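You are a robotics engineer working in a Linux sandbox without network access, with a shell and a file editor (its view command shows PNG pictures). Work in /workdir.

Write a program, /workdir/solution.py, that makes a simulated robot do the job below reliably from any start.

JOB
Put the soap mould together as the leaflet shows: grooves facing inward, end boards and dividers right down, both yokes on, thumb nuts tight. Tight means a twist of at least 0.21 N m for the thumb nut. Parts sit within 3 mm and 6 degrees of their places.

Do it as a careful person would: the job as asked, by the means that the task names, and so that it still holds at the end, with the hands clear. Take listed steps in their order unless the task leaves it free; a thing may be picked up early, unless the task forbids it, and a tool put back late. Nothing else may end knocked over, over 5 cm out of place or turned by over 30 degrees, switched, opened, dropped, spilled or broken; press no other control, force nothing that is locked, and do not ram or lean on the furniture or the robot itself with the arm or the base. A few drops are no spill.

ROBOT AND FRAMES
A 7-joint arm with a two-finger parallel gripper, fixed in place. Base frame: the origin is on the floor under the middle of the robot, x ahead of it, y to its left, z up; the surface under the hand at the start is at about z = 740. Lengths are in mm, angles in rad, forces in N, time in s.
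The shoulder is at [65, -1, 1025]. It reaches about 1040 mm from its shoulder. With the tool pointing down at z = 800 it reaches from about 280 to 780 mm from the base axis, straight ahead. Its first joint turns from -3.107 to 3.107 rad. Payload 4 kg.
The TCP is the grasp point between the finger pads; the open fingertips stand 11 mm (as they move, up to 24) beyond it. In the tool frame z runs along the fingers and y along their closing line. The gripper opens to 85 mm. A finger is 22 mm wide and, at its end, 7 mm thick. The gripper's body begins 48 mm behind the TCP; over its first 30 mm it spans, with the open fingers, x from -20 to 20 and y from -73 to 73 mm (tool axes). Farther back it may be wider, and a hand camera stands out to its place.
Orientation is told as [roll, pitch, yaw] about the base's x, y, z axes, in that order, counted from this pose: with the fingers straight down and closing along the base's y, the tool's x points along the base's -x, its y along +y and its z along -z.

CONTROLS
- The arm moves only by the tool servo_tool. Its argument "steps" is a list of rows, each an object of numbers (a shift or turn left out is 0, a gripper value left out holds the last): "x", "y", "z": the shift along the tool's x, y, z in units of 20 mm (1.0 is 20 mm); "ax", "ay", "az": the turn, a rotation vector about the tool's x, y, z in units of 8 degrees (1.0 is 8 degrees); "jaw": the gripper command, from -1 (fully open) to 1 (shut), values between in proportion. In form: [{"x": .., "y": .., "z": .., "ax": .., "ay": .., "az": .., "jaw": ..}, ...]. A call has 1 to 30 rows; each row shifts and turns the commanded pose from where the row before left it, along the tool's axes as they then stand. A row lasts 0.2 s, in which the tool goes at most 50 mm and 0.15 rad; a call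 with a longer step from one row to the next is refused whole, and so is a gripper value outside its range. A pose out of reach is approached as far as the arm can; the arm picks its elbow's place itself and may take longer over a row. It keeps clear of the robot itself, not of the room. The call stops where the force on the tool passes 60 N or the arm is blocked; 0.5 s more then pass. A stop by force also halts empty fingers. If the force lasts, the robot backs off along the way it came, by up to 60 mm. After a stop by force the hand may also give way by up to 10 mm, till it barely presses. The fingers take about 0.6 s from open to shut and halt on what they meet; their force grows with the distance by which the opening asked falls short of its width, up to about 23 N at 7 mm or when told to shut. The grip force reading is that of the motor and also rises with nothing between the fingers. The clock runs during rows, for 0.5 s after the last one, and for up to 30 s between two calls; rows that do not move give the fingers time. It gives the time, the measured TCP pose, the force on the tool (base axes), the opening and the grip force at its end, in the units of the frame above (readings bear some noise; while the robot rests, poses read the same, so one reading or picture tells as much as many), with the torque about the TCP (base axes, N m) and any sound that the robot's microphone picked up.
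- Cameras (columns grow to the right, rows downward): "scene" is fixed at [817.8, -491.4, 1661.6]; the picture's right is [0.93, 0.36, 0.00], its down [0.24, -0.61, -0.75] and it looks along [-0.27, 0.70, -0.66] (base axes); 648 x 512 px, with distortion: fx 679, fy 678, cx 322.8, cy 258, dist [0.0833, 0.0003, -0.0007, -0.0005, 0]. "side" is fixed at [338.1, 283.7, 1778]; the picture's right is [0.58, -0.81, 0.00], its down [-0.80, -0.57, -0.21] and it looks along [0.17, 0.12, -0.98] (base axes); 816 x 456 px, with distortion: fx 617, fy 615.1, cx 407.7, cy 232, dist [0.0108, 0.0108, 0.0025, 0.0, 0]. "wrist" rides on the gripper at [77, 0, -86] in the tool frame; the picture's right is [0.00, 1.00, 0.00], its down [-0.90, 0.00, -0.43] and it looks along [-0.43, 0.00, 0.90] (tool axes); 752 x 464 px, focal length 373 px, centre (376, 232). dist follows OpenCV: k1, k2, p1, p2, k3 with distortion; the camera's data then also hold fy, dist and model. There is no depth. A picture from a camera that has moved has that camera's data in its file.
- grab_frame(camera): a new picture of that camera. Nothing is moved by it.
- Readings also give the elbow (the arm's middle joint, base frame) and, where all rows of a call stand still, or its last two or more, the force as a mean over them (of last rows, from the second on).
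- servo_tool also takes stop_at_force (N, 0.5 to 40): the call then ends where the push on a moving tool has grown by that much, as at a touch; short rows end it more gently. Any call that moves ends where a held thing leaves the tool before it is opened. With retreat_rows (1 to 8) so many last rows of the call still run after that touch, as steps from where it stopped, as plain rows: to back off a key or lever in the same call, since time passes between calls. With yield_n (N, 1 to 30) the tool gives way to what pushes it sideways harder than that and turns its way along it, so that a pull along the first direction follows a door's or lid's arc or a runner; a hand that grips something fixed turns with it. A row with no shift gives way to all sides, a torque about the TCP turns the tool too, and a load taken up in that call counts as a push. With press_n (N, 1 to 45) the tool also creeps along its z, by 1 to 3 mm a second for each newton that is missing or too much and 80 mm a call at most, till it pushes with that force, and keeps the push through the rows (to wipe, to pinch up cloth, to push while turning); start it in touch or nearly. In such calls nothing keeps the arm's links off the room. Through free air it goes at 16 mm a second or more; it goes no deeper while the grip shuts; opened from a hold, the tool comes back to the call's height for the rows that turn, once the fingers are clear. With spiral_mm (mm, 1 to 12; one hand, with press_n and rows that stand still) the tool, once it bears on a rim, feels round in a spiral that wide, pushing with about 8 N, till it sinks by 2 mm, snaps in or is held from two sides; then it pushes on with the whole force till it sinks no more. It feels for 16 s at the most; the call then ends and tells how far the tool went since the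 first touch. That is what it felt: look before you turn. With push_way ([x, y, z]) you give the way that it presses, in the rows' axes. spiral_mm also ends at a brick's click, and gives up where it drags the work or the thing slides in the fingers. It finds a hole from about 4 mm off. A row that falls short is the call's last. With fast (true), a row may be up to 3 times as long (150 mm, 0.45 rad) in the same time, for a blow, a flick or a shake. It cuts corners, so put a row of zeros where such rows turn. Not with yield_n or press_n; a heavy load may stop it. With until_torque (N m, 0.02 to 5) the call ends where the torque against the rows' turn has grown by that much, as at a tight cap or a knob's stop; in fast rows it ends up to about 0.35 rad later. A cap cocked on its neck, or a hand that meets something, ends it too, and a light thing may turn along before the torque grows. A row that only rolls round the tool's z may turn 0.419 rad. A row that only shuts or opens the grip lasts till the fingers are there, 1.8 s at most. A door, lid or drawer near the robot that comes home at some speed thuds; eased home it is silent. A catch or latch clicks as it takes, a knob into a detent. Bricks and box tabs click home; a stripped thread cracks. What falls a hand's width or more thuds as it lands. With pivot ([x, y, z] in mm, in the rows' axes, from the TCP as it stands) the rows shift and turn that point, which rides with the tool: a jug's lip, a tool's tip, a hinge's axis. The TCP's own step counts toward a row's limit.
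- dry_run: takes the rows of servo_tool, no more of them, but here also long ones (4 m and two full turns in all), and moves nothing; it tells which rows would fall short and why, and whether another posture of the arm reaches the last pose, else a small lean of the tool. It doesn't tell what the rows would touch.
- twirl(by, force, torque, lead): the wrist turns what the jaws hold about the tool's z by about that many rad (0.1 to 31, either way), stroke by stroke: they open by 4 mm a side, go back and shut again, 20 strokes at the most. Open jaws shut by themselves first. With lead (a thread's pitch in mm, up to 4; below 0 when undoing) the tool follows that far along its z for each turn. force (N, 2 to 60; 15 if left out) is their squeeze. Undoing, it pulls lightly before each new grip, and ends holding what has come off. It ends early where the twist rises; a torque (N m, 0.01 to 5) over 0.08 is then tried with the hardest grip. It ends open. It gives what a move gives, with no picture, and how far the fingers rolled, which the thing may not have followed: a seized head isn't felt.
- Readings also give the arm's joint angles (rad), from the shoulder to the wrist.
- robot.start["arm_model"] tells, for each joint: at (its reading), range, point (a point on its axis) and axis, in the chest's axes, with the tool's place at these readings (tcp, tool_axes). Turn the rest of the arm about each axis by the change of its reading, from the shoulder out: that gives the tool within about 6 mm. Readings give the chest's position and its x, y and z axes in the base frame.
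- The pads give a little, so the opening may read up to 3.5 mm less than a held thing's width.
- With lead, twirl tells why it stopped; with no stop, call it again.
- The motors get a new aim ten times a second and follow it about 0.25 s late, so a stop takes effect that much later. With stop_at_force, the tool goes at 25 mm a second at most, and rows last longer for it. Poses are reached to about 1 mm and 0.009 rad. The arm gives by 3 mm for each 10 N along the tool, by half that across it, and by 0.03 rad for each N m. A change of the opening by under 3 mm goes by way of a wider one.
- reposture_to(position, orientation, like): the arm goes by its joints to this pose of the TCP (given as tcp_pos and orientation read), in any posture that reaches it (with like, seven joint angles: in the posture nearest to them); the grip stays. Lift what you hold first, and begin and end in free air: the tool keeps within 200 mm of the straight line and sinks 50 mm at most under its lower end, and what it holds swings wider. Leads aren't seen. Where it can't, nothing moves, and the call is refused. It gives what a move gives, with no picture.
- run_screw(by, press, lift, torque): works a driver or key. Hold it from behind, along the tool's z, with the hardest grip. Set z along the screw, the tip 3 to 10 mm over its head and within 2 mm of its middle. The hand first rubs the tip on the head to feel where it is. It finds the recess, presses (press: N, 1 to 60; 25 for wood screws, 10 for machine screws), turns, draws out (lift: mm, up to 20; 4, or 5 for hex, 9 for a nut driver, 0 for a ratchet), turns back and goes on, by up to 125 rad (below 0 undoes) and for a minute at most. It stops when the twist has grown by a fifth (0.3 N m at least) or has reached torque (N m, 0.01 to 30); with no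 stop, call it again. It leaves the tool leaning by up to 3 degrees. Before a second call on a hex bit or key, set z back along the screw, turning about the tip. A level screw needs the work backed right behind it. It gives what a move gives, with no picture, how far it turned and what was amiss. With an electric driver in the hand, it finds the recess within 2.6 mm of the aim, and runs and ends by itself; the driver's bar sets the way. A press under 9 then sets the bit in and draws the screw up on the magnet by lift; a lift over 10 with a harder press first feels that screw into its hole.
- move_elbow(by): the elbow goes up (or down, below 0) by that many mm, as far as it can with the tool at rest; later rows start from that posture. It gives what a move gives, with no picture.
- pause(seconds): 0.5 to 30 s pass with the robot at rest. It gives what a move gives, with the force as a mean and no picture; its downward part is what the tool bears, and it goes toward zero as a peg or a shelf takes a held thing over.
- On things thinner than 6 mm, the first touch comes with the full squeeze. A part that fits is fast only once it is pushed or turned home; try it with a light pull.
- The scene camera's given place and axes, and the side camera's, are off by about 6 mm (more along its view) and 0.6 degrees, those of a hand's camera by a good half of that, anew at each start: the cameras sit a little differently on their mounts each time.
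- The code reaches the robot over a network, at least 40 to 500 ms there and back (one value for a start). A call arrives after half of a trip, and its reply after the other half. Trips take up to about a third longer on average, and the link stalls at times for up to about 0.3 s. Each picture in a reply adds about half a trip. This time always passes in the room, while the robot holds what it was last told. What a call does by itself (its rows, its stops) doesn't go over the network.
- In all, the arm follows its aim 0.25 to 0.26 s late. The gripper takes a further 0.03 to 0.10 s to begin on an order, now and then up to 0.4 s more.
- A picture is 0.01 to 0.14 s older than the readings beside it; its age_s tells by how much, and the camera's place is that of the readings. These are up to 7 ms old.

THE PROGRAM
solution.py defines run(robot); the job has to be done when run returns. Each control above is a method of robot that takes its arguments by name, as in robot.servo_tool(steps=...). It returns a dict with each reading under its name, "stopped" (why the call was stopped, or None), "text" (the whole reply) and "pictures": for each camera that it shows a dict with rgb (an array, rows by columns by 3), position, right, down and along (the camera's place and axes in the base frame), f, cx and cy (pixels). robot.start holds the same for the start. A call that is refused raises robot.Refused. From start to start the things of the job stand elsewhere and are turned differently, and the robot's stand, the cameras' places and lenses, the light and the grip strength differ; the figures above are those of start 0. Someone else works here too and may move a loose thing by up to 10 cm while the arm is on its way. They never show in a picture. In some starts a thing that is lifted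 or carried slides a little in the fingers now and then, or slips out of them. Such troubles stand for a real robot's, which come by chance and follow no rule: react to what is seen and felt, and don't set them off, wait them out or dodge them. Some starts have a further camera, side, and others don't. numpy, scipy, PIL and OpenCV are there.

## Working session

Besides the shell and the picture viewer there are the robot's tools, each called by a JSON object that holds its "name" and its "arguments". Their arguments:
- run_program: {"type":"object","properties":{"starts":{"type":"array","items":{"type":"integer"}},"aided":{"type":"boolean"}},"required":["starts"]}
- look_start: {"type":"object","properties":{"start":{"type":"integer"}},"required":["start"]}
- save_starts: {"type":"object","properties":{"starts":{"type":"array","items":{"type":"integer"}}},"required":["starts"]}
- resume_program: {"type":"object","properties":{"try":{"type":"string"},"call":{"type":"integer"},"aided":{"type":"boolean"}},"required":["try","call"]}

Start 0 reads:
time: 0.0
tcp_pos: [187.0, 457.8, 989.2]
orientation: [0.0, 0.0, 0.0]
force: [-0.5, -0.3, 0.2]
wrist_torque: [-0.01, 0.03, 0.02]
gripper_width: 85.2
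grip_force: 0.0
joint angles: [1.299, 0.44, 0.003, 1.477, -0.002, 1.225, 1.845]
elbow: [111.8, 173.8, 1405.0]
chest position: [0.1, -0.1, 1024.8]
chest axes: [[1.0, 0.0, 0.0], [0.0, 1.0, 0.0], [0.0, 0.0, 1.0]]
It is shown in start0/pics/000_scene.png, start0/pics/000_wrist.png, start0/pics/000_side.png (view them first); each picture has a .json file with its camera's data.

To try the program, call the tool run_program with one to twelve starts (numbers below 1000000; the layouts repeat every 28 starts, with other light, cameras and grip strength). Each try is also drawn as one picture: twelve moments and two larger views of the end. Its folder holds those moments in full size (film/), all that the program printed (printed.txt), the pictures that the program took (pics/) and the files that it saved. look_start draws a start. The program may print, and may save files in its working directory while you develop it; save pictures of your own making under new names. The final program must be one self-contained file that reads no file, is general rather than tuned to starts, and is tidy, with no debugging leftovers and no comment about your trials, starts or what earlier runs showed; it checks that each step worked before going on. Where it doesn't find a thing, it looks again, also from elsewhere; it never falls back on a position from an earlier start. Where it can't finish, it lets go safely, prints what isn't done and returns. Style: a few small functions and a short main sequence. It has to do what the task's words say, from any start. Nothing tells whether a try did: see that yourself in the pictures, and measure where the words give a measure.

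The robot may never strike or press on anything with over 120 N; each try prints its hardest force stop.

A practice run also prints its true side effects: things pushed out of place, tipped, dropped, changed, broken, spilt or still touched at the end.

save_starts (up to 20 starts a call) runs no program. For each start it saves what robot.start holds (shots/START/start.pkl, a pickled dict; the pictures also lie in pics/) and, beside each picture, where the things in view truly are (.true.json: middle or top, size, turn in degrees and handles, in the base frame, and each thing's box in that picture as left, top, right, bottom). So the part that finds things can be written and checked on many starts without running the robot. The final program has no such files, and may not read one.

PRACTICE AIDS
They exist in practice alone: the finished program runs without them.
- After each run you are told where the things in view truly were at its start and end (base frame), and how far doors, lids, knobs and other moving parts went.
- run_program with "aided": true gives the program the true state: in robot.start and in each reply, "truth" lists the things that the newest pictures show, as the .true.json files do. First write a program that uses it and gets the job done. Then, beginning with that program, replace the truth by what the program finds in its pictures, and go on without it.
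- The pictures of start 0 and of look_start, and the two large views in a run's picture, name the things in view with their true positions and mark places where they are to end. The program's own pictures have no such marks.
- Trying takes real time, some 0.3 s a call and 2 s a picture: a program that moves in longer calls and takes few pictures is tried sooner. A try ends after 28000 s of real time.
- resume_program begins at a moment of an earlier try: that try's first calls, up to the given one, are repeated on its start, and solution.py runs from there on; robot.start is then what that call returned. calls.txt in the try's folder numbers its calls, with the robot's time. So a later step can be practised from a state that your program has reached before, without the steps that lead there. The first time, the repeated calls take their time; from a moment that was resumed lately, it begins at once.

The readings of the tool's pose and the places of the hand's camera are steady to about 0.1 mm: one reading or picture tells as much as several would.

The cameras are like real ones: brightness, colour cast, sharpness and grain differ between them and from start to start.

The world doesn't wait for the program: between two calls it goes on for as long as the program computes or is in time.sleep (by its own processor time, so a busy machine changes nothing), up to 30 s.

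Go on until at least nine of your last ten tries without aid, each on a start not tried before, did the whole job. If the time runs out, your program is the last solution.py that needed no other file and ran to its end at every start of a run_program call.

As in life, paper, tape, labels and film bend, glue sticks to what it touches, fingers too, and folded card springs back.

```bash
cd /workdir; ls -laR . | head -50; cat start0/pics/*.json; nproc; python3 -c "import cv2, scipy, numpy; print(cv2.__version__, scipy.__version__, numpy.__version__)"
```

```text
.:
total 16
drwxr-xr-x  4 agent agent 4096 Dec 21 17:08 .
drwxr-xr-x 22 root  root  4096 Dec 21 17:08 ..
drwxr-xr-x  2 agent agent 4096 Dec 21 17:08 pics
drwxr-xr-x  3 agent agent 4096 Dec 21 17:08 start0

./pics:
total 8
drwxr-xr-x 2 agent agent 4096 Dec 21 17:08 .
drwxr-xr-x 4 agent agent 4096 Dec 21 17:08 ..

./start0:
total 12
drwxr-xr-x 3 agent agent 4096 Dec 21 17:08 .
drwxr-xr-x 4 agent agent 4096 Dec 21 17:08 ..
drwxr-xr-x 2 agent agent 4096 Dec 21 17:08 pics

./start0/pics:
total 1216
drwxr-xr-x 2 agent agent   4096 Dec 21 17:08 .
drwxr-xr-x 3 agent agent   4096 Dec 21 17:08 ..
-rw-r--r-- 1 agent agent    275 Jan  1  1970 000_scene.json
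-rw-r--r-- 1 agent agent 395365 Jan  1  1970 000_scene.png
-rw-r--r-- 1 agent agent    268 Jan  1  1970 000_side.json
-rw-r--r-- 1 agent agent 433769 Jan  1  1970 000_side.png
-rw-r--r-- 1 agent agent    192 Jan  1  1970 000_wrist.json
-rw-r--r-- 1 agent agent 391726 Jan  1  1970 000_wrist.png
{"position": [817.8, -491.4, 1661.6], "right": [0.9332, 0.3594, 0.0], "down": [0.2358, -0.6124, -0.7546], "along": [-0.2712, 0.7042, -0.6562], "f": 679.0, "cx": 322.8, "cy": 258.0, "fy": 678.0, "dist": [0.0833, 0.0003, -0.0007, -0.0005, 0], "model": "radial", "age_s": 0.105}{"position": [338.1, 283.7, 1778.0], "right": [0.5803, -0.8144, 0.0], "down": [-0.7956, -0.5669, -0.2137], "along": [0.174, 0.124, -0.9769], "f": 617.0, "cx": 407.7, "cy": 232.0, "fy": 615.1, "dist": [0.0108, 0.0108, 0.0025, 0.0, 0], "model": "radial", "age_s": 0.097}{"position": [110.0, 457.8, 1076.1], "right": [-0.0001, 1.0, 0.0005], "down": [0.9033, -0.0001, 0.429], "along": [0.429, 0.0005, -0.9033], "f": 372.7, "cx": 376.0, "cy": 232.0, "age_s": 0.024}2
4.12.0 1.16.1 2.3.5
```

View /workdir/start0/pics/000_scene.png

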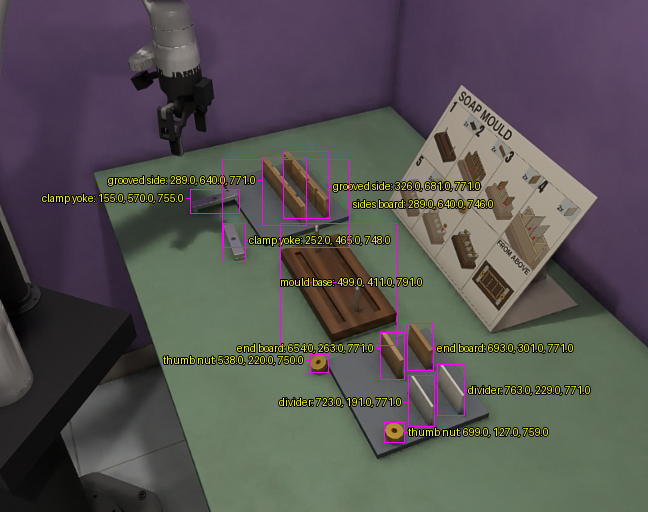

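View /workdir/start0/pics/000_wrist.png

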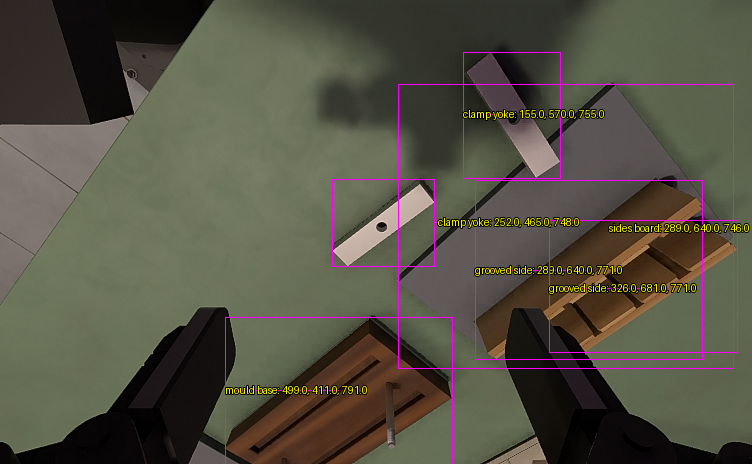

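View /workdir/start0/pics/000_side.png

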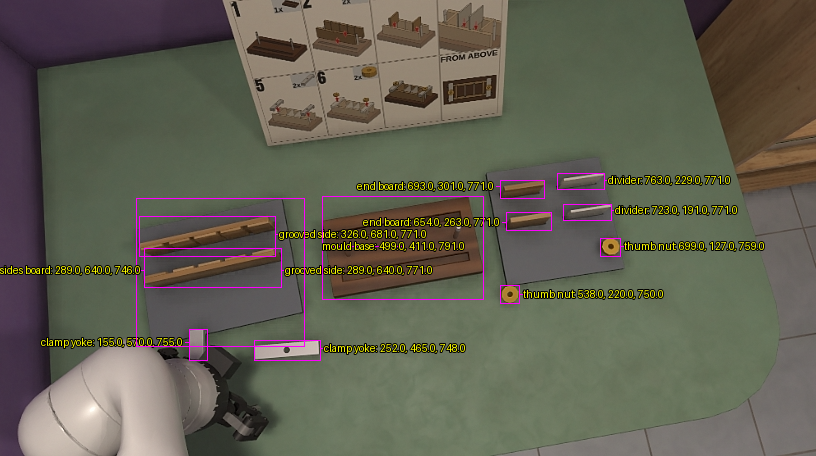

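{"name": "save_starts", "arguments": {"starts": [0,1,2,3,4,5,6,7,8,9,10,11,12,13,14,15,16,17,18,19]}}

```text
shots/0: start.pkl, pics/000_scene.true.json, pics/000_wrist.true.json, pics/000_side.true.json
shots/1: start.pkl, pics/000_scene.true.json, pics/000_wrist.true.json, pics/000_side.true.json
shots/2: start.pkl, pics/000_scene.true.json, pics/000_wrist.true.json, pics/000_side.true.json
shots/3: start.pkl, pics/000_scene.true.json, pics/000_wrist.true.json, pics/000_side.true.json
shots/4: start.pkl, pics/000_scene.true.json, pics/000_wrist.true.json, pics/000_side.true.json
shots/5: start.pkl, pics/000_scene.true.json, pics/000_wrist.true.json, pics/000_side.true.json
shots/6: start.pkl, pics/000_scene.true.json, pics/000_wrist.true.json, pics/000_side.true.json
shots/7: start.pkl, pics/000_scene.true.json, pics/000_wrist.true.json, pics/000_side.true.json
shots/8: start.pkl, pics/000_scene.true.json, pics/000_wrist.true.json, pics/000_side.true.json
shots/9: start.pkl, pics/000_scene.true.json, pics/000_wrist.true.json, pics/000_side.true.json
shots/10: start.pkl, pics/000_scene.true.json, pics/000_wrist.true.json, pics/000_side.true.json
shots/11: start.pkl, pics/000_scene.true.json, pics/000_wrist.true.json, pics/000_side.true.json
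shots/12: start.pkl, pics/000_scene.true.json, pics/000_wrist.true.json, pics/000_side.true.json
shots/13: start.pkl, pics/000_scene.true.json, pics/000_wrist.true.json, pics/000_side.true.json
shots/14: start.pkl, pics/000_scene.true.json, pics/000_wrist.true.json, pics/000_side.true.json
shots/15: start.pkl, pics/000_scene.true.json, pics/000_wrist.true.json, pics/000_side.true.json
shots/16: start.pkl, pics/000_scene.true.json, pics/000_wrist.true.json, pics/000_side.true.json
shots/17: start.pkl, pics/000_scene.true.json, pics/000_wrist.true.json, pics/000_side.true.json
shots/18: start.pkl, pics/000_scene.true.json, pics/000_wrist.true.json, pics/000_side.true.json
shots/19: start.pkl, pics/000_scene.true.json, pics/000_wrist.true.json, pics/000_side.true.json
```

{"name": "save_starts", "arguments": {"starts": [20,21,22,23,24,25,26,27]}}

```text
shots/20: start.pkl, pics/000_scene.true.json, pics/000_wrist.true.json, pics/000_side.true.json
shots/21: start.pkl, pics/000_scene.true.json, pics/000_wrist.true.json, pics/000_side.true.json
shots/22: start.pkl, pics/000_scene.true.json, pics/000_wrist.true.json, pics/000_side.true.json
shots/23: start.pkl, pics/000_scene.true.json, pics/000_wrist.true.json, pics/000_side.true.json
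shots/24: start.pkl, pics/000_scene.true.json, pics/000_wrist.true.json, pics/000_side.true.json
shots/25: start.pkl, pics/000_scene.true.json, pics/000_wrist.true.json, pics/000_side.true.json
shots/26: start.pkl, pics/000_scene.true.json, pics/000_wrist.true.json, pics/000_side.true.json
shots/27: start.pkl, pics/000_scene.true.json, pics/000_wrist.true.json, pics/000_side.true.json
```

```bash
cd /workdir; ls -R shots/0; cat shots/0/pics/000_scene.true.json; echo; python3 -c "
import pickle
d=pickle.load(open('shots/0/start.pkl','rb'))
for k,v in d.items():
    if k=='pictures':
        for c,p in v.items(): print(c,{a:(b.shape if a=='rgb' else b) for a,b in p.items()})
    else: print(k,':',v)
"
```

```text
shots/0:
pics
start.pkl

shots/0/pics:
000_scene.json
000_scene.png
000_scene.true.json
000_side.json
000_side.png
000_side.true.json
000_wrist.json
000_wrist.png
000_wrist.true.json
{"time_s": 0.0, "things": [{"name": "grooved side", "centre": [289.0, 640.0, 771.0], "size": [210.0, 12.0, 55.0], "yaw": -42.0, "tilt": 0, "foot_top_z": [744.0, 799.0], "box": [262, 157, 306, 225]}, {"name": "end board", "centre": [654.0, 263.0, 771.0], "size": [67.0, 8.0, 55.0], "yaw": -46.0, "tilt": 0, "foot_top_z": [744.0, 799.0], "box": [380, 332, 404, 379]}, {"name": "divider", "centre": [723.0, 191.0, 771.0], "size": [67.0, 4.0, 55.0], "yaw": -46.0, "tilt": 0, "foot_top_z": [744.0, 799.0], "box": [408, 375, 434, 426]}, {"name": "clamp yoke", "centre": [155.0, 570.0, 755.0], "size": [104.0, 22.0, 17.0], "yaw": -142.0, "tilt": 7, "foot_top_z": [740.0, 770.0], "box": [190, 189, 239, 213]}, {"name": "grooved side", "centre": [326.0, 681.0, 771.0], "size": [210.0, 12.0, 55.0], "yaw": 138.0, "tilt": 0, "foot_top_z": [744.0, 799.0], "box": [283, 151, 329, 218]}, {"name": "end board",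 "centre": [693.0, 301.0, 771.0], "size": [67.0, 8.0, 55.0], "yaw": -46.0, "tilt": 0, "foot_top_z": [744.0, 799.0], "box": [407, 323, 433, 370]}, {"name": "divider", "centre": [763.0, 229.0, 771.0], "size": [67.0, 4.0, 55.0], "yaw": -46.0, "tilt": 0, "foot_top_z": [744.0, 799.0], "box": [437, 364, 464, 415]}, {"name": "clamp yoke", "centre": [252.0, 465.0, 748.0], "size": [104.0, 22.0, 17.0], "yaw": 130.0, "tilt": 0, "foot_top_z": [740.0, 757.0], "box": [223, 223, 245, 261]}, {"name": "thumb nut", "centre": [538.0, 220.0, 750.0], "size": [30.0, 29.0, 15.0], "yaw": 90.0, "tilt": 20, "foot_top_z": [736.0, 764.0], "box": [310, 354, 328, 372]}, {"name": "thumb nut", "centre": [699.0, 127.0, 759.0], "size": [30.0, 29.0, 15.0], "yaw": 111.0, "tilt": 0, "foot_top_z": [752.0, 767.0], "box": [384, 422, 404, 442]}, {"name": "sides board", "centre": [289.0, 640.0, 746.0], "size": [250.0, 200.0, 12.0], "yaw": -42.0, "tilt": 0, "foot_top_z": [740.0, 752.0], "box": [222, 159, 349, 247]}, {"name": "mould base", "centre": [499.0, 411.0, 791.0], "size": [250.0, 130.0, 102.0], "yaw": -45.0, "tilt": 0, "foot_top_z": [740.0, 842.0], "box": [280, 223, 397, 345]}]}
stopped : None
text : time: 0.0
tcp_pos: [187.0, 457.8, 989.2]
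orientation: [0.0, 0.0, 0.0]
force: [-0.5, -0.3, 0.2]
wrist_torque: [-0.01, 0.03, 0.02]
gripper_width: 85.2
grip_force: 0.0
joint angles: [1.299, 0.44, 0.003, 1.477, -0.002, 1.225, 1.845]
elbow: [111.8, 173.8, 1405.0]
chest position: [0.1, -0.1, 1024.8]
chest axes: [[1.0, 0.0, 0.0], [0.0, 1.0, 0.0], [0.0, 0.0, 1.0]]
time : 0.0
tcp_pos : [187.0, 457.8, 989.2]
orientation : [0.0, 0.0, 0.0]
force : [-0.5, -0.3, 0.2]
wrist_torque : [-0.01, 0.03, 0.02]
gripper_width : 85.2
grip_force : 0.0
joint angles : [1.299, 0.44, 0.003, 1.477, -0.002, 1.225, 1.845]
elbow : [111.8, 173.8, 1405.0]
chest position : [0.1, -0.1, 1024.8]
chest axes : [[1.0, 0.0, 0.0], [0.0, 1.0, 0.0], [0.0, 0.0, 1.0]]
scene {'position': array([ 817.8, -491.4, 1661.6]), 'right': array([0.9332, 0.3594, 0.    ]), 'down': array([ 0.2358, -0.6124, -0.7546]), 'along': array([-0.2712,  0.7042, -0.6562]), 'f': 679.0, 'cx': 322.8, 'cy': 258.0, 'fy': 678.0, 'dist': array([ 0.0833,  0.0003, -0.0007, -0.0005,  0.    ]), 'model': 'radial', 'age_s': 0.105, 'rgb': (512, 648, 3)}
wrist {'position': array([ 110. ,  457.8, 1076.1]), 'right': array([-1.e-04,  1.e+00,  5.e-04]), 'down': array([ 9.033e-01, -1.000e-04,  4.290e-01]), 'along': array([ 4.290e-01,  5.000e-04, -9.033e-01]), 'f': 372.7, 'cx': 376.0, 'cy': 232.0, 'age_s': 0.024, 'rgb': (464, 752, 3)}
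side {'position': array([ 338.1,  283.7, 1778. ]), 'right': array([ 0.5803, -0.8144,  0.    ]), 'down': array([-0.7956, -0.5669, -0.2137]), 'along': array([ 0.174 ,  0.124 , -0.9769]), 'f': 617.0, 'cx': 407.7, 'cy': 232.0, 'fy': 615.1, 'dist': array([0.0108, 0.0108, 0.0025, 0.    , 0.    ]), 'model': 'radial', 'age_s': 0.097, 'rgb': (456, 816, 3)}
arm_model : {'at': [1.29922, 0.44017, 0.00314, 1.4769, -0.00157, 1.22452, 1.84569], 'range': [[-3.05433, 3.05433], [-2.19911, 2.19911], [-3.05433, 3.05433], [0.03491, 2.53073], [-3.05433, 3.05433], [-2.04204, 2.04204], [-3.05433, 3.05433]], 'point': [[60.0, 0.0, -128.4], [65.2, -1.4, 0.0], [95.4, 83.2, 190.3], [113.3, 171.3, 380.6], [160.4, 361.7, 309.9], [187.2, 457.7, 273.9], [187.1, 457.7, 106.4]], 'axis': [[0.0, 0.0, 1.0], [-0.9634, 0.2682, 0.0], [-0.1143, -0.4105, -0.9046], [-0.9626, 0.271, -0.0013], [-0.2553, -0.9053, 0.3395], [-0.9625, 0.2715, 0.0001], [0.0001, 0.0, 1.0]], 'slides': [False, False, False, False, False, False, False], 'tcp': [187.0, 457.7, -35.6], 'tool_axes': [[-1.0, 0.0001, 0.0001], [0.0001, 1.0, 0.0], [-0.0001, 0.0, -1.0]]}
```

```bash
cd /workdir; python3 -c "
import json,pickle
for s in range(28):
    d=pickle.load(open(f'shots/{s}/start.pkl','rb'))
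    print('==',s,d['tcp_pos'],d['orientation'],list(d['pictures']), d['chest position'], d['joint angles'])
    seen={}
    for c in ['scene','side','wrist']:
        try: t=json.load(open(f'shots/{s}/pics/000_{c}.true.json'))
        except: continue
        for x in t['things']:
            seen[(x['name'],tuple(x['centre']))]=x
    for k in sorted(seen):
        x=seen[k]
        if s<8 or x['name'] in ('mould base',): print('  ',x['name'],x['centre'],x['size'],x['yaw'],x['tilt'],x['foot_top_z'])
"
```

```text
== 0 [187.0, 457.8, 989.2] [0.0, 0.0, 0.0] ['scene', 'wrist', 'side'] [0.1, -0.1, 1024.8] [1.299, 0.44, 0.003, 1.477, -0.002, 1.225, 1.845]
   clamp yoke [155.0, 570.0, 755.0] [104.0, 22.0, 17.0] -142.0 7 [740.0, 770.0]
   clamp yoke [252.0, 465.0, 748.0] [104.0, 22.0, 17.0] 130.0 0 [740.0, 757.0]
   divider [723.0, 191.0, 771.0] [67.0, 4.0, 55.0] -46.0 0 [744.0, 799.0]
   divider [763.0, 229.0, 771.0] [67.0, 4.0, 55.0] -46.0 0 [744.0, 799.0]
   end board [654.0, 263.0, 771.0] [67.0, 8.0, 55.0] -46.0 0 [744.0, 799.0]
   end board [693.0, 301.0, 771.0] [67.0, 8.0, 55.0] -46.0 0 [744.0, 799.0]
   grooved side [289.0, 640.0, 771.0] [210.0, 12.0, 55.0] -42.0 0 [744.0, 799.0]
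   grooved side [326.0, 681.0, 771.0] [210.0, 12.0, 55.0] 138.0 0 [744.0, 799.0]
   mould base [499.0, 411.0, 791.0] [250.0, 130.0, 102.0] -45.0 0 [740.0, 842.0]
   sides board [289.0, 640.0, 746.0] [250.0, 200.0, 12.0] -42.0 0 [740.0, 752.0]
   thumb nut [538.0, 220.0, 750.0] [30.0, 29.0, 15.0] 90.0 20 [736.0, 764.0]
   thumb nut [699.0, 127.0, 759.0] [30.0, 29.0, 15.0] 111.0 0 [752.0, 767.0]
== 1 [434.0, -267.4, 1077.0] [0.0, 0.0, 0.0] ['scene', 'wrist', 'side'] [-0.0, -0.1, 1024.9] [-0.332, 0.368, 0.445, 1.33, -0.155, 1.478, -2.379]
   clamp yoke [518.0, 476.0, 755.0] [104.0, 22.0, 17.0] -37.0 7 [740.0, 770.0]
   clamp yoke [605.0, 251.0, 757.0] [104.0, 22.0, 17.0] -59.0 6 [743.0, 771.0]
   divider [658.0, -277.0, 771.0] [67.0, 4.0, 55.0] -90.0 0 [744.0, 799.0]
   divider [713.0, -277.0, 771.0] [67.0, 4.0, 55.0] -90.0 0 [744.0, 799.0]
   dividers board [658.0, -227.0, 746.0] [200.0, 200.0, 12.0] -90.0 0 [740.0, 752.0]
   end board [658.0, -177.0, 771.0] [67.0, 8.0, 55.0] -90.0 0 [744.0, 799.0]
   end board [713.0, -177.0, 771.0] [67.0, 8.0, 55.0] -90.0 0 [744.0, 799.0]
   grooved side [657.0, 349.0, 771.0] [210.0, 12.0, 55.0] -87.0 0 [744.0, 799.0]
   grooved side [712.0, 352.0, 771.0] [210.0, 12.0, 55.0] 93.0 0 [744.0, 799.0]
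   thumb nut [540.0, -108.0, 747.0] [30.0, 29.0, 15.0] 162.0 0 [740.0, 755.0]
   thumb nut [542.0, -284.0, 754.0] [30.0, 29.0, 15.0] -96.0 90 [736.0, 773.0]
== 2 [491.8, -79.8, 1020.6] [0.0, 0.0, 0.0] ['scene', 'wrist', 'side'] [0.0, -0.1, 1024.8] [0.401, 0.408, 0.86, 1.555, -0.316, 1.323, -2.644]
   clamp yoke [573.0, -158.0, 755.0] [104.0, 22.0, 17.0] -9.0 8 [740.0, 771.0]
   clamp yoke [696.0, -38.0, 760.0] [104.0, 22.0, 17.0] -153.0 0 [752.0, 769.0]
   divider [260.0, -577.0, 771.0] [67.0, 4.0, 55.0] -140.0 0 [744.0, 799.0]
   divider [296.0, -619.0, 771.0] [67.0, 4.0, 55.0] -140.0 0 [744.0, 799.0]
   end board [336.0, -513.0, 771.0] [67.0, 8.0, 55.0] -140.0 0 [744.0, 799.0]
   end board [372.0, -555.0, 771.0] [67.0, 8.0, 55.0] -140.0 0 [744.0, 799.0]
   grooved side [713.0, -152.0, 771.0] [210.0, 12.0, 55.0] -138.0 0 [744.0, 799.0]
   grooved side [750.0, -192.0, 771.0] [210.0, 12.0, 55.0] 42.0 0 [744.0, 799.0]
   mould base [482.0, -357.0, 791.0] [250.0, 130.0, 102.0] -135.0 0 [740.0, 842.0]
   sides board [713.0, -152.0, 746.0] [250.0, 200.0, 12.0] -138.0 0 [740.0, 752.0]
   thumb nut [193.0, -528.0, 759.0] [30.0, 29.0, 15.0] -69.0 0 [752.0, 767.0]
   thumb nut [274.0, -366.0, 747.0] [30.0, 29.0, 15.0] -126.0 0 [740.0, 755.0]
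== 3 [360.6, -348.2, 1010.0] [0.0, 0.0, 0.0] ['scene', 'wrist', 'side'] [-0.1, -0.1, 1024.8] [-0.838, 0.389, 0.033, 1.485, -0.014, 1.267, -2.267]
   clamp yoke [588.0, -154.0, 760.0] [104.0, 22.0, 17.0] -125.0 0 [752.0, 769.0]
   clamp yoke [726.0, -32.0, 753.0] [104.0, 22.0, 17.0] 177.0 0 [745.0, 762.0]
   divider [269.0, -590.0, 771.0] [67.0, 4.0, 55.0] -135.0 0 [744.0, 799.0]
   divider [308.0, -629.0, 771.0] [67.0, 4.0, 55.0] -135.0 0 [744.0, 799.0]
   dividers board [305.0, -555.0, 746.0] [200.0, 200.0, 12.0] -135.0 0 [740.0, 752.0]
   end board [340.0, -520.0, 771.0] [67.0, 8.0, 55.0] -135.0 0 [744.0, 799.0]
   end board [379.0, -559.0, 771.0] [67.0, 8.0, 55.0] -135.0 0 [744.0, 799.0]
   grooved side [700.0, -171.0, 771.0] [210.0, 12.0, 55.0] -136.0 0 [744.0, 799.0]
   grooved side [738.0, -211.0, 771.0] [210.0, 12.0, 55.0] 44.0 0 [744.0, 799.0]
   mould base [482.0, -357.0, 791.0] [250.0, 130.0, 102.0] -135.0 0 [740.0, 842.0]
   mould leaflet [697.0, -579.0, 873.0] [420.0, 193.0, 265.0] -134.0 0 [740.0, 1005.0]
   thumb nut [223.0, -520.0, 759.0] [30.0, 29.0, 15.0] -144.0 0 [752.0, 767.0]
   thumb nut [301.0, -426.0, 759.0] [30.0, 29.0, 15.0] -3.0 0 [752.0, 767.0]
== 4 [420.8, -185.2, 1092.2] [0.0, 0.0, 0.0] ['scene', 'wrist', 'side'] [0.0, -0.1, 1024.8] [-0.03, 0.236, 0.588, 1.47, -0.131, 1.473, -2.524]
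   clamp yoke [488.0, -247.0, 756.0] [104.0, 22.0, 17.0] 125.0 6 [742.0, 770.0]
   clamp yoke [592.0, -126.0, 755.0] [104.0, 22.0, 17.0] 99.0 7 [740.0, 770.0]
   divider [163.0, -697.0, 771.0] [67.0, 4.0, 55.0] -135.0 0 [744.0, 799.0]
   divider [202.0, -735.0, 771.0] [67.0, 4.0, 55.0] -135.0 0 [744.0, 799.0]
   end board [234.0, -626.0, 771.0] [67.0, 8.0, 55.0] -135.0 0 [744.0, 799.0]
   end board [273.0, -665.0, 771.0] [67.0, 8.0, 55.0] -135.0 0 [744.0, 799.0]
   grooved side [623.0, -235.0, 771.0] [210.0, 12.0, 55.0] -142.0 0 [744.0, 799.0]
   grooved side [657.0, -278.0, 771.0] [210.0, 12.0, 55.0] 38.0 0 [744.0, 799.0]
   mould base [375.0, -463.0, 791.0] [250.0, 130.0, 102.0] -135.0 0 [740.0, 842.0]
   sides board [623.0, -235.0, 746.0] [250.0, 200.0, 12.0] -142.0 0 [740.0, 752.0]
   thumb nut [95.0, -583.0, 747.0] [30.0, 29.0, 15.0] 46.0 0 [740.0, 755.0]
   thumb nut [150.0, -550.0, 750.0] [30.0, 29.0, 15.0] -97.0 20 [736.0, 764.0]
== 5 [95.6, -452.4, 1009.8] [0.0, 0.0, 0.0] ['scene', 'wrist', 'side'] [0.0, -0.1, 1024.8] [-1.484, 0.375, 0.017, 1.508, -0.007, 1.258, -1.641]
   clamp yoke [529.0, -191.0, 755.0] [104.0, 22.0, 17.0] -30.0 7 [740.0, 770.0]
   clamp yoke [661.0, -47.0, 748.0] [104.0, 22.0, 17.0] -58.0 0 [740.0, 757.0]
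   divider [199.0, -661.0, 771.0] [67.0, 4.0, 55.0] -135.0 0 [744.0, 799.0]
   divider [238.0, -700.0, 771.0] [67.0, 4.0, 55.0] -135.0 0 [744.0, 799.0]
   dividers board [234.0, -626.0, 746.0] [200.0, 200.0, 12.0] -135.0 0 [740.0, 752.0]
   end board [269.0, -590.0, 771.0] [67.0, 8.0, 55.0] -135.0 0 [744.0, 799.0]
   end board [308.0, -629.0, 771.0] [67.0, 8.0, 55.0] -135.0 0 [744.0, 799.0]
   grooved side [626.0, -233.0, 771.0] [210.0, 12.0, 55.0] -135.0 0 [744.0, 799.0]
   grooved side [665.0, -272.0, 771.0] [210.0, 12.0, 55.0] 45.0 0 [744.0, 799.0]
   mould base [411.0, -428.0, 791.0] [250.0, 130.0, 102.0] -135.0 0 [740.0, 842.0]
   thumb nut [90.0, -566.0, 747.0] [30.0, 29.0, 15.0] -175.0 0 [740.0, 755.0]
   thumb nut [189.0, -547.0, 759.0] [30.0, 29.0, 15.0] -47.0 0 [752.0, 767.0]
== 6 [174.6, -462.9, 1023.3] [0.0, 0.0, 0.0] ['scene', 'wrist', 'side'] [-0.1, 0.0, 1024.9] [-1.203, 0.421, 0.197, 1.4, -0.082, 1.33, -1.738]
   clamp yoke [549.0, -203.0, 748.0] [104.0, 22.0, 17.0] -139.0 0 [740.0, 757.0]
   clamp yoke [689.0, -75.0, 755.0] [104.0, 22.0, 17.0] -59.0 7 [740.0, 770.0]
   divider [269.0, -661.0, 771.0] [67.0, 4.0, 55.0] -135.0 0 [744.0, 799.0]
   divider [308.0, -700.0, 771.0] [67.0, 4.0, 55.0] -135.0 0 [744.0, 799.0]
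   dividers board [305.0, -626.0, 746.0] [200.0, 200.0, 12.0] -135.0 0 [740.0, 752.0]
   end board [340.0, -590.0, 771.0] [67.0, 8.0, 55.0] -135.0 0 [744.0, 799.0]
   end board [379.0, -629.0, 771.0] [67.0, 8.0, 55.0] -135.0 0 [744.0, 799.0]
   grooved side [697.0, -233.0, 771.0] [210.0, 12.0, 55.0] -135.0 0 [744.0, 799.0]
   grooved side [736.0, -272.0, 771.0] [210.0, 12.0, 55.0] 45.0 0 [744.0, 799.0]
   mould base [482.0, -428.0, 791.0] [250.0, 130.0, 102.0] -135.0 0 [740.0, 842.0]
   thumb nut [189.0, -545.0, 747.0] [30.0, 29.0, 15.0] -164.0 0 [740.0, 755.0]
   thumb nut [344.0, -529.0, 759.0] [30.0, 29.0, 15.0] 7.0 0 [752.0, 767.0]
== 7 [189.9, -430.4, 1066.7] [0.0, 0.0, 0.0] ['scene', 'wrist', 'side'] [0.0, -0.0, 1024.9] [-1.031, 0.34, 0.363, 1.393, -0.12, 1.431, -1.749]
   clamp yoke [481.0, -293.0, 751.0] [104.0, 22.0, 17.0] 128.0 90 [740.0, 762.0]
   clamp yoke [548.0, -87.0, 748.0] [104.0, 22.0, 17.0] 23.0 0 [740.0, 757.0]
   divider [199.0, -661.0, 771.0] [67.0, 4.0, 55.0] -135.0 0 [744.0, 799.0]
   divider [238.0, -700.0, 771.0] [67.0, 4.0, 55.0] -135.0 0 [744.0, 799.0]
   dividers board [234.0, -626.0, 746.0] [200.0, 200.0, 12.0] -135.0 0 [740.0, 752.0]
   end board [269.0, -590.0, 771.0] [67.0, 8.0, 55.0] -135.0 0 [744.0, 799.0]
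   end board [308.0, -629.0, 771.0] [67.0, 8.0, 55.0] -135.0 0 [744.0, 799.0]
   grooved side [627.0, -229.0, 771.0] [210.0, 12.0, 55.0] -137.0 0 [744.0, 799.0]
   grooved side [664.0, -269.0, 771.0] [210.0, 12.0, 55.0] 43.0 0 [744.0, 799.0]
   mould base [411.0, -428.0, 791.0] [250.0, 130.0, 102.0] -135.0 0 [740.0, 842.0]
   thumb nut [148.0, -642.0, 759.0] [30.0, 29.0, 15.0] 137.0 0 [752.0, 767.0]
   thumb nut [191.0, -553.0, 759.0] [30.0, 29.0, 15.0] 46.0 0 [752.0, 767.0]
== 8 [453.2, -81.2, 1067.7] [0.0, 0.0, 0.0] ['scene', 'wrist', 'side'] [-0.1, 0.0, 1024.8] [0.173, 0.229, 0.489, 1.546, -0.108, 1.393, -2.817]
   mould base [446.0, -392.0, 791.0] [250.0, 130.0, 102.0] -135.0 0 [740.0, 842.0]
== 9 [444.2, -302.6, 1038.0] [0.0, 0.0, 0.0] ['scene', 'wrist', 'side'] [-0.1, -0.1, 1024.9] [-0.443, 0.449, 0.365, 1.325, -0.157, 1.396, -2.339]
   mould base [340.0, -499.0, 791.0] [250.0, 130.0, 102.0] -135.0 0 [740.0, 842.0]
== 10 [296.5, -351.3, 1019.9] [0.0, -0.002, 0.0] ['scene', 'wrist', 'side'] [0.2, 0.2, 1024.7] [-0.974, 0.3, 0.012, 1.585, -0.005, 1.257, -2.155]
   mould base [446.0, -463.0, 791.0] [250.0, 130.0, 102.0] -135.0 0 [740.0, 842.0]
== 11 [251.2, -393.0, 1012.5] [0.0, 0.0, 0.0] ['scene', 'wrist', 'side'] [0.0, -0.0, 1024.7] [-1.121, 0.337, 0.002, 1.557, 0.0, 1.248, -2.019]
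   mould base [411.0, -428.0, 791.0] [250.0, 130.0, 102.0] -135.0 0 [740.0, 842.0]
== 12 [245.8, -408.2, 1017.7] [0.0, 0.0, 0.0] ['scene', 'wrist', 'side'] [0.1, 0.1, 1024.8] [-1.148, 0.358, -0.003, 1.508, 0.002, 1.274, -1.997]
   mould base [517.0, -392.0, 791.0] [250.0, 130.0, 102.0] -135.0 0 [740.0, 842.0]
== 13 [518.3, -163.8, 995.0] [0.0, 0.0, 0.0] ['scene', 'wrist', 'side'] [-0.1, 0.1, 1024.9] [0.093, 0.518, 0.712, 1.442, -0.342, 1.307, -2.499]
   mould base [482.0, -428.0, 791.0] [250.0, 130.0, 102.0] -135.0 0 [740.0, 842.0]
== 14 [464.4, -64.7, 1064.1] [0.0, 0.0, 0.0] ['scene', 'wrist', 'side'] [-0.0, 0.1, 1024.7] [0.241, 0.253, 0.529, 1.534, -0.129, 1.389, -2.843]
== 15 [519.5, -135.8, 1054.1] [0.0, -0.002, 0.0] ['scene', 'wrist', 'side'] [-0.0, 0.0, 1024.8] [0.161, 0.463, 0.737, 1.33, -0.307, 1.461, -2.585]
== 16 [485.0, -244.9, 1038.2] [-0.002, 0.0, 0.0] ['scene', 'wrist', 'side'] [0.2, 0.2, 1024.7] [-0.12, 0.489, 0.674, 1.326, -0.3, 1.426, -2.365]
   mould base [446.0, -392.0, 791.0] [250.0, 130.0, 102.0] -135.0 0 [740.0, 842.0]
== 17 [148.9, -398.0, 1078.1] [0.0, 0.0, 0.0] ['scene', 'wrist', 'side'] [0.1, 0.0, 1024.7] [-1.347, 0.232, 0.009, 1.489, -0.002, 1.421, -1.785]
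   mould base [446.0, -463.0, 791.0] [250.0, 130.0, 102.0] -135.0 0 [740.0, 842.0]
== 18 [510.3, -187.2, 1024.9] [0.0, -0.002, 0.0] ['scene', 'wrist', 'side'] [-0.0, -0.0, 1025.0] [0.026, 0.494, 0.696, 1.37, -0.314, 1.388, -2.475]
   mould base [411.0, -428.0, 791.0] [250.0, 130.0, 102.0] -135.0 0 [740.0, 842.0]
== 19 [440.8, -214.5, 1096.9] [0.0, 0.0, 0.0] ['scene', 'wrist', 'side'] [-0.1, 0.1, 1024.6] [-0.035, 0.333, 0.707, 1.358, -0.215, 1.529, -2.419]
   mould base [411.0, -428.0, 791.0] [250.0, 130.0, 102.0] -135.0 0 [740.0, 842.0]
== 20 [-29.7, -375.0, 1064.6] [0.0, 0.0, 0.0] ['scene', 'wrist', 'side'] [0.1, -0.1, 1024.7] [-1.791, 0.185, 0.023, 1.59, -0.003, 1.365, -1.328]
== 21 [48.8, -457.1, 1050.1] [0.0, 0.0, 0.0] ['scene', 'wrist', 'side'] [-0.1, -0.1, 1024.7] [-1.539, 0.36, 0.087, 1.401, -0.031, 1.382, -1.515]
== 22 [361.4, -346.6, 1045.0] [0.0, 0.0, 0.0] ['scene', 'wrist', 'side'] [-0.1, -0.0, 1024.8] [-0.836, 0.367, 0.033, 1.405, -0.012, 1.37, -2.272]
   mould base [411.0, -428.0, 791.0] [250.0, 130.0, 102.0] -135.0 0 [740.0, 842.0]
== 23 [444.9, -116.1, 1055.5] [0.0, 0.0, 0.0] ['scene', 'wrist', 'side'] [0.1, 0.0, 1024.8] [0.066, 0.236, 0.468, 1.578, -0.108, 1.354, -2.73]
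== 24 [458.9, -112.8, 1037.4] [0.0, 0.0, 0.0] ['scene', 'wrist', 'side'] [0.0, 0.1, 1024.9] [0.187, 0.291, 0.625, 1.588, -0.175, 1.318, -2.681]
   mould base [517.0, -392.0, 791.0] [250.0, 130.0, 102.0] -135.0 0 [740.0, 842.0]
== 25 [330.6, -334.6, 1078.2] [0.0, 0.0, 0.0] ['scene', 'wrist', 'side'] [-0.1, -0.0, 1024.8] [-0.876, 0.284, 0.023, 1.417, -0.007, 1.44, -2.241]
   mould base [411.0, -428.0, 791.0] [250.0, 130.0, 102.0] -135.0 0 [740.0, 842.0]
== 26 [93.0, -450.4, 998.8] [0.0, 0.0, 0.0] ['scene', 'wrist', 'side'] [0.2, -0.0, 1024.9] [-1.487, 0.379, 0.019, 1.539, -0.007, 1.222, -1.634]
   mould base [375.0, -463.0, 791.0] [250.0, 130.0, 102.0] -135.0 0 [740.0, 842.0]
== 27 [487.3, -239.8, 1035.0] [-0.002, 0.0, 0.0] ['scene', 'wrist', 'side'] [-0.1, -0.1, 1024.8] [-0.105, 0.49, 0.681, 1.335, -0.304, 1.417, -2.37]
   mould base [411.0, -428.0, 791.0] [250.0, 130.0, 102.0] -135.0 0 [740.0, 842.0]
```

```bash
cd /workdir; mkdir -p tmp; python3 -c "
import cv2,numpy as np
for g in range(0,28,9):
    ims=[]
    for s in range(g,min(28,g+9)):
        im=cv2.imread(f'shots/{s}/pics/000_scene.png')
        im=cv2.resize(im,(640,480))
        cv2.putText(im,str(s),(5,25),0,1,(0,255,255),2)
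        ims.append(im)
    while len(ims)<9: ims.append(np.zeros_like(ims[0]))
    cv2.imwrite(f'tmp/scene_{g}.png',np.vstack([np.hstack(ims[i:i+3]) for i in (0,3,6)]))
im=cv2.imread('shots/0/pics/000_side.png')
cv2.imwrite('tmp/leaf.png',cv2.resize(im[0:160,210:520],None,fx=4,fy=4,interpolation=cv2.INTER_CUBIC))
"
```

```text
(no output)
```

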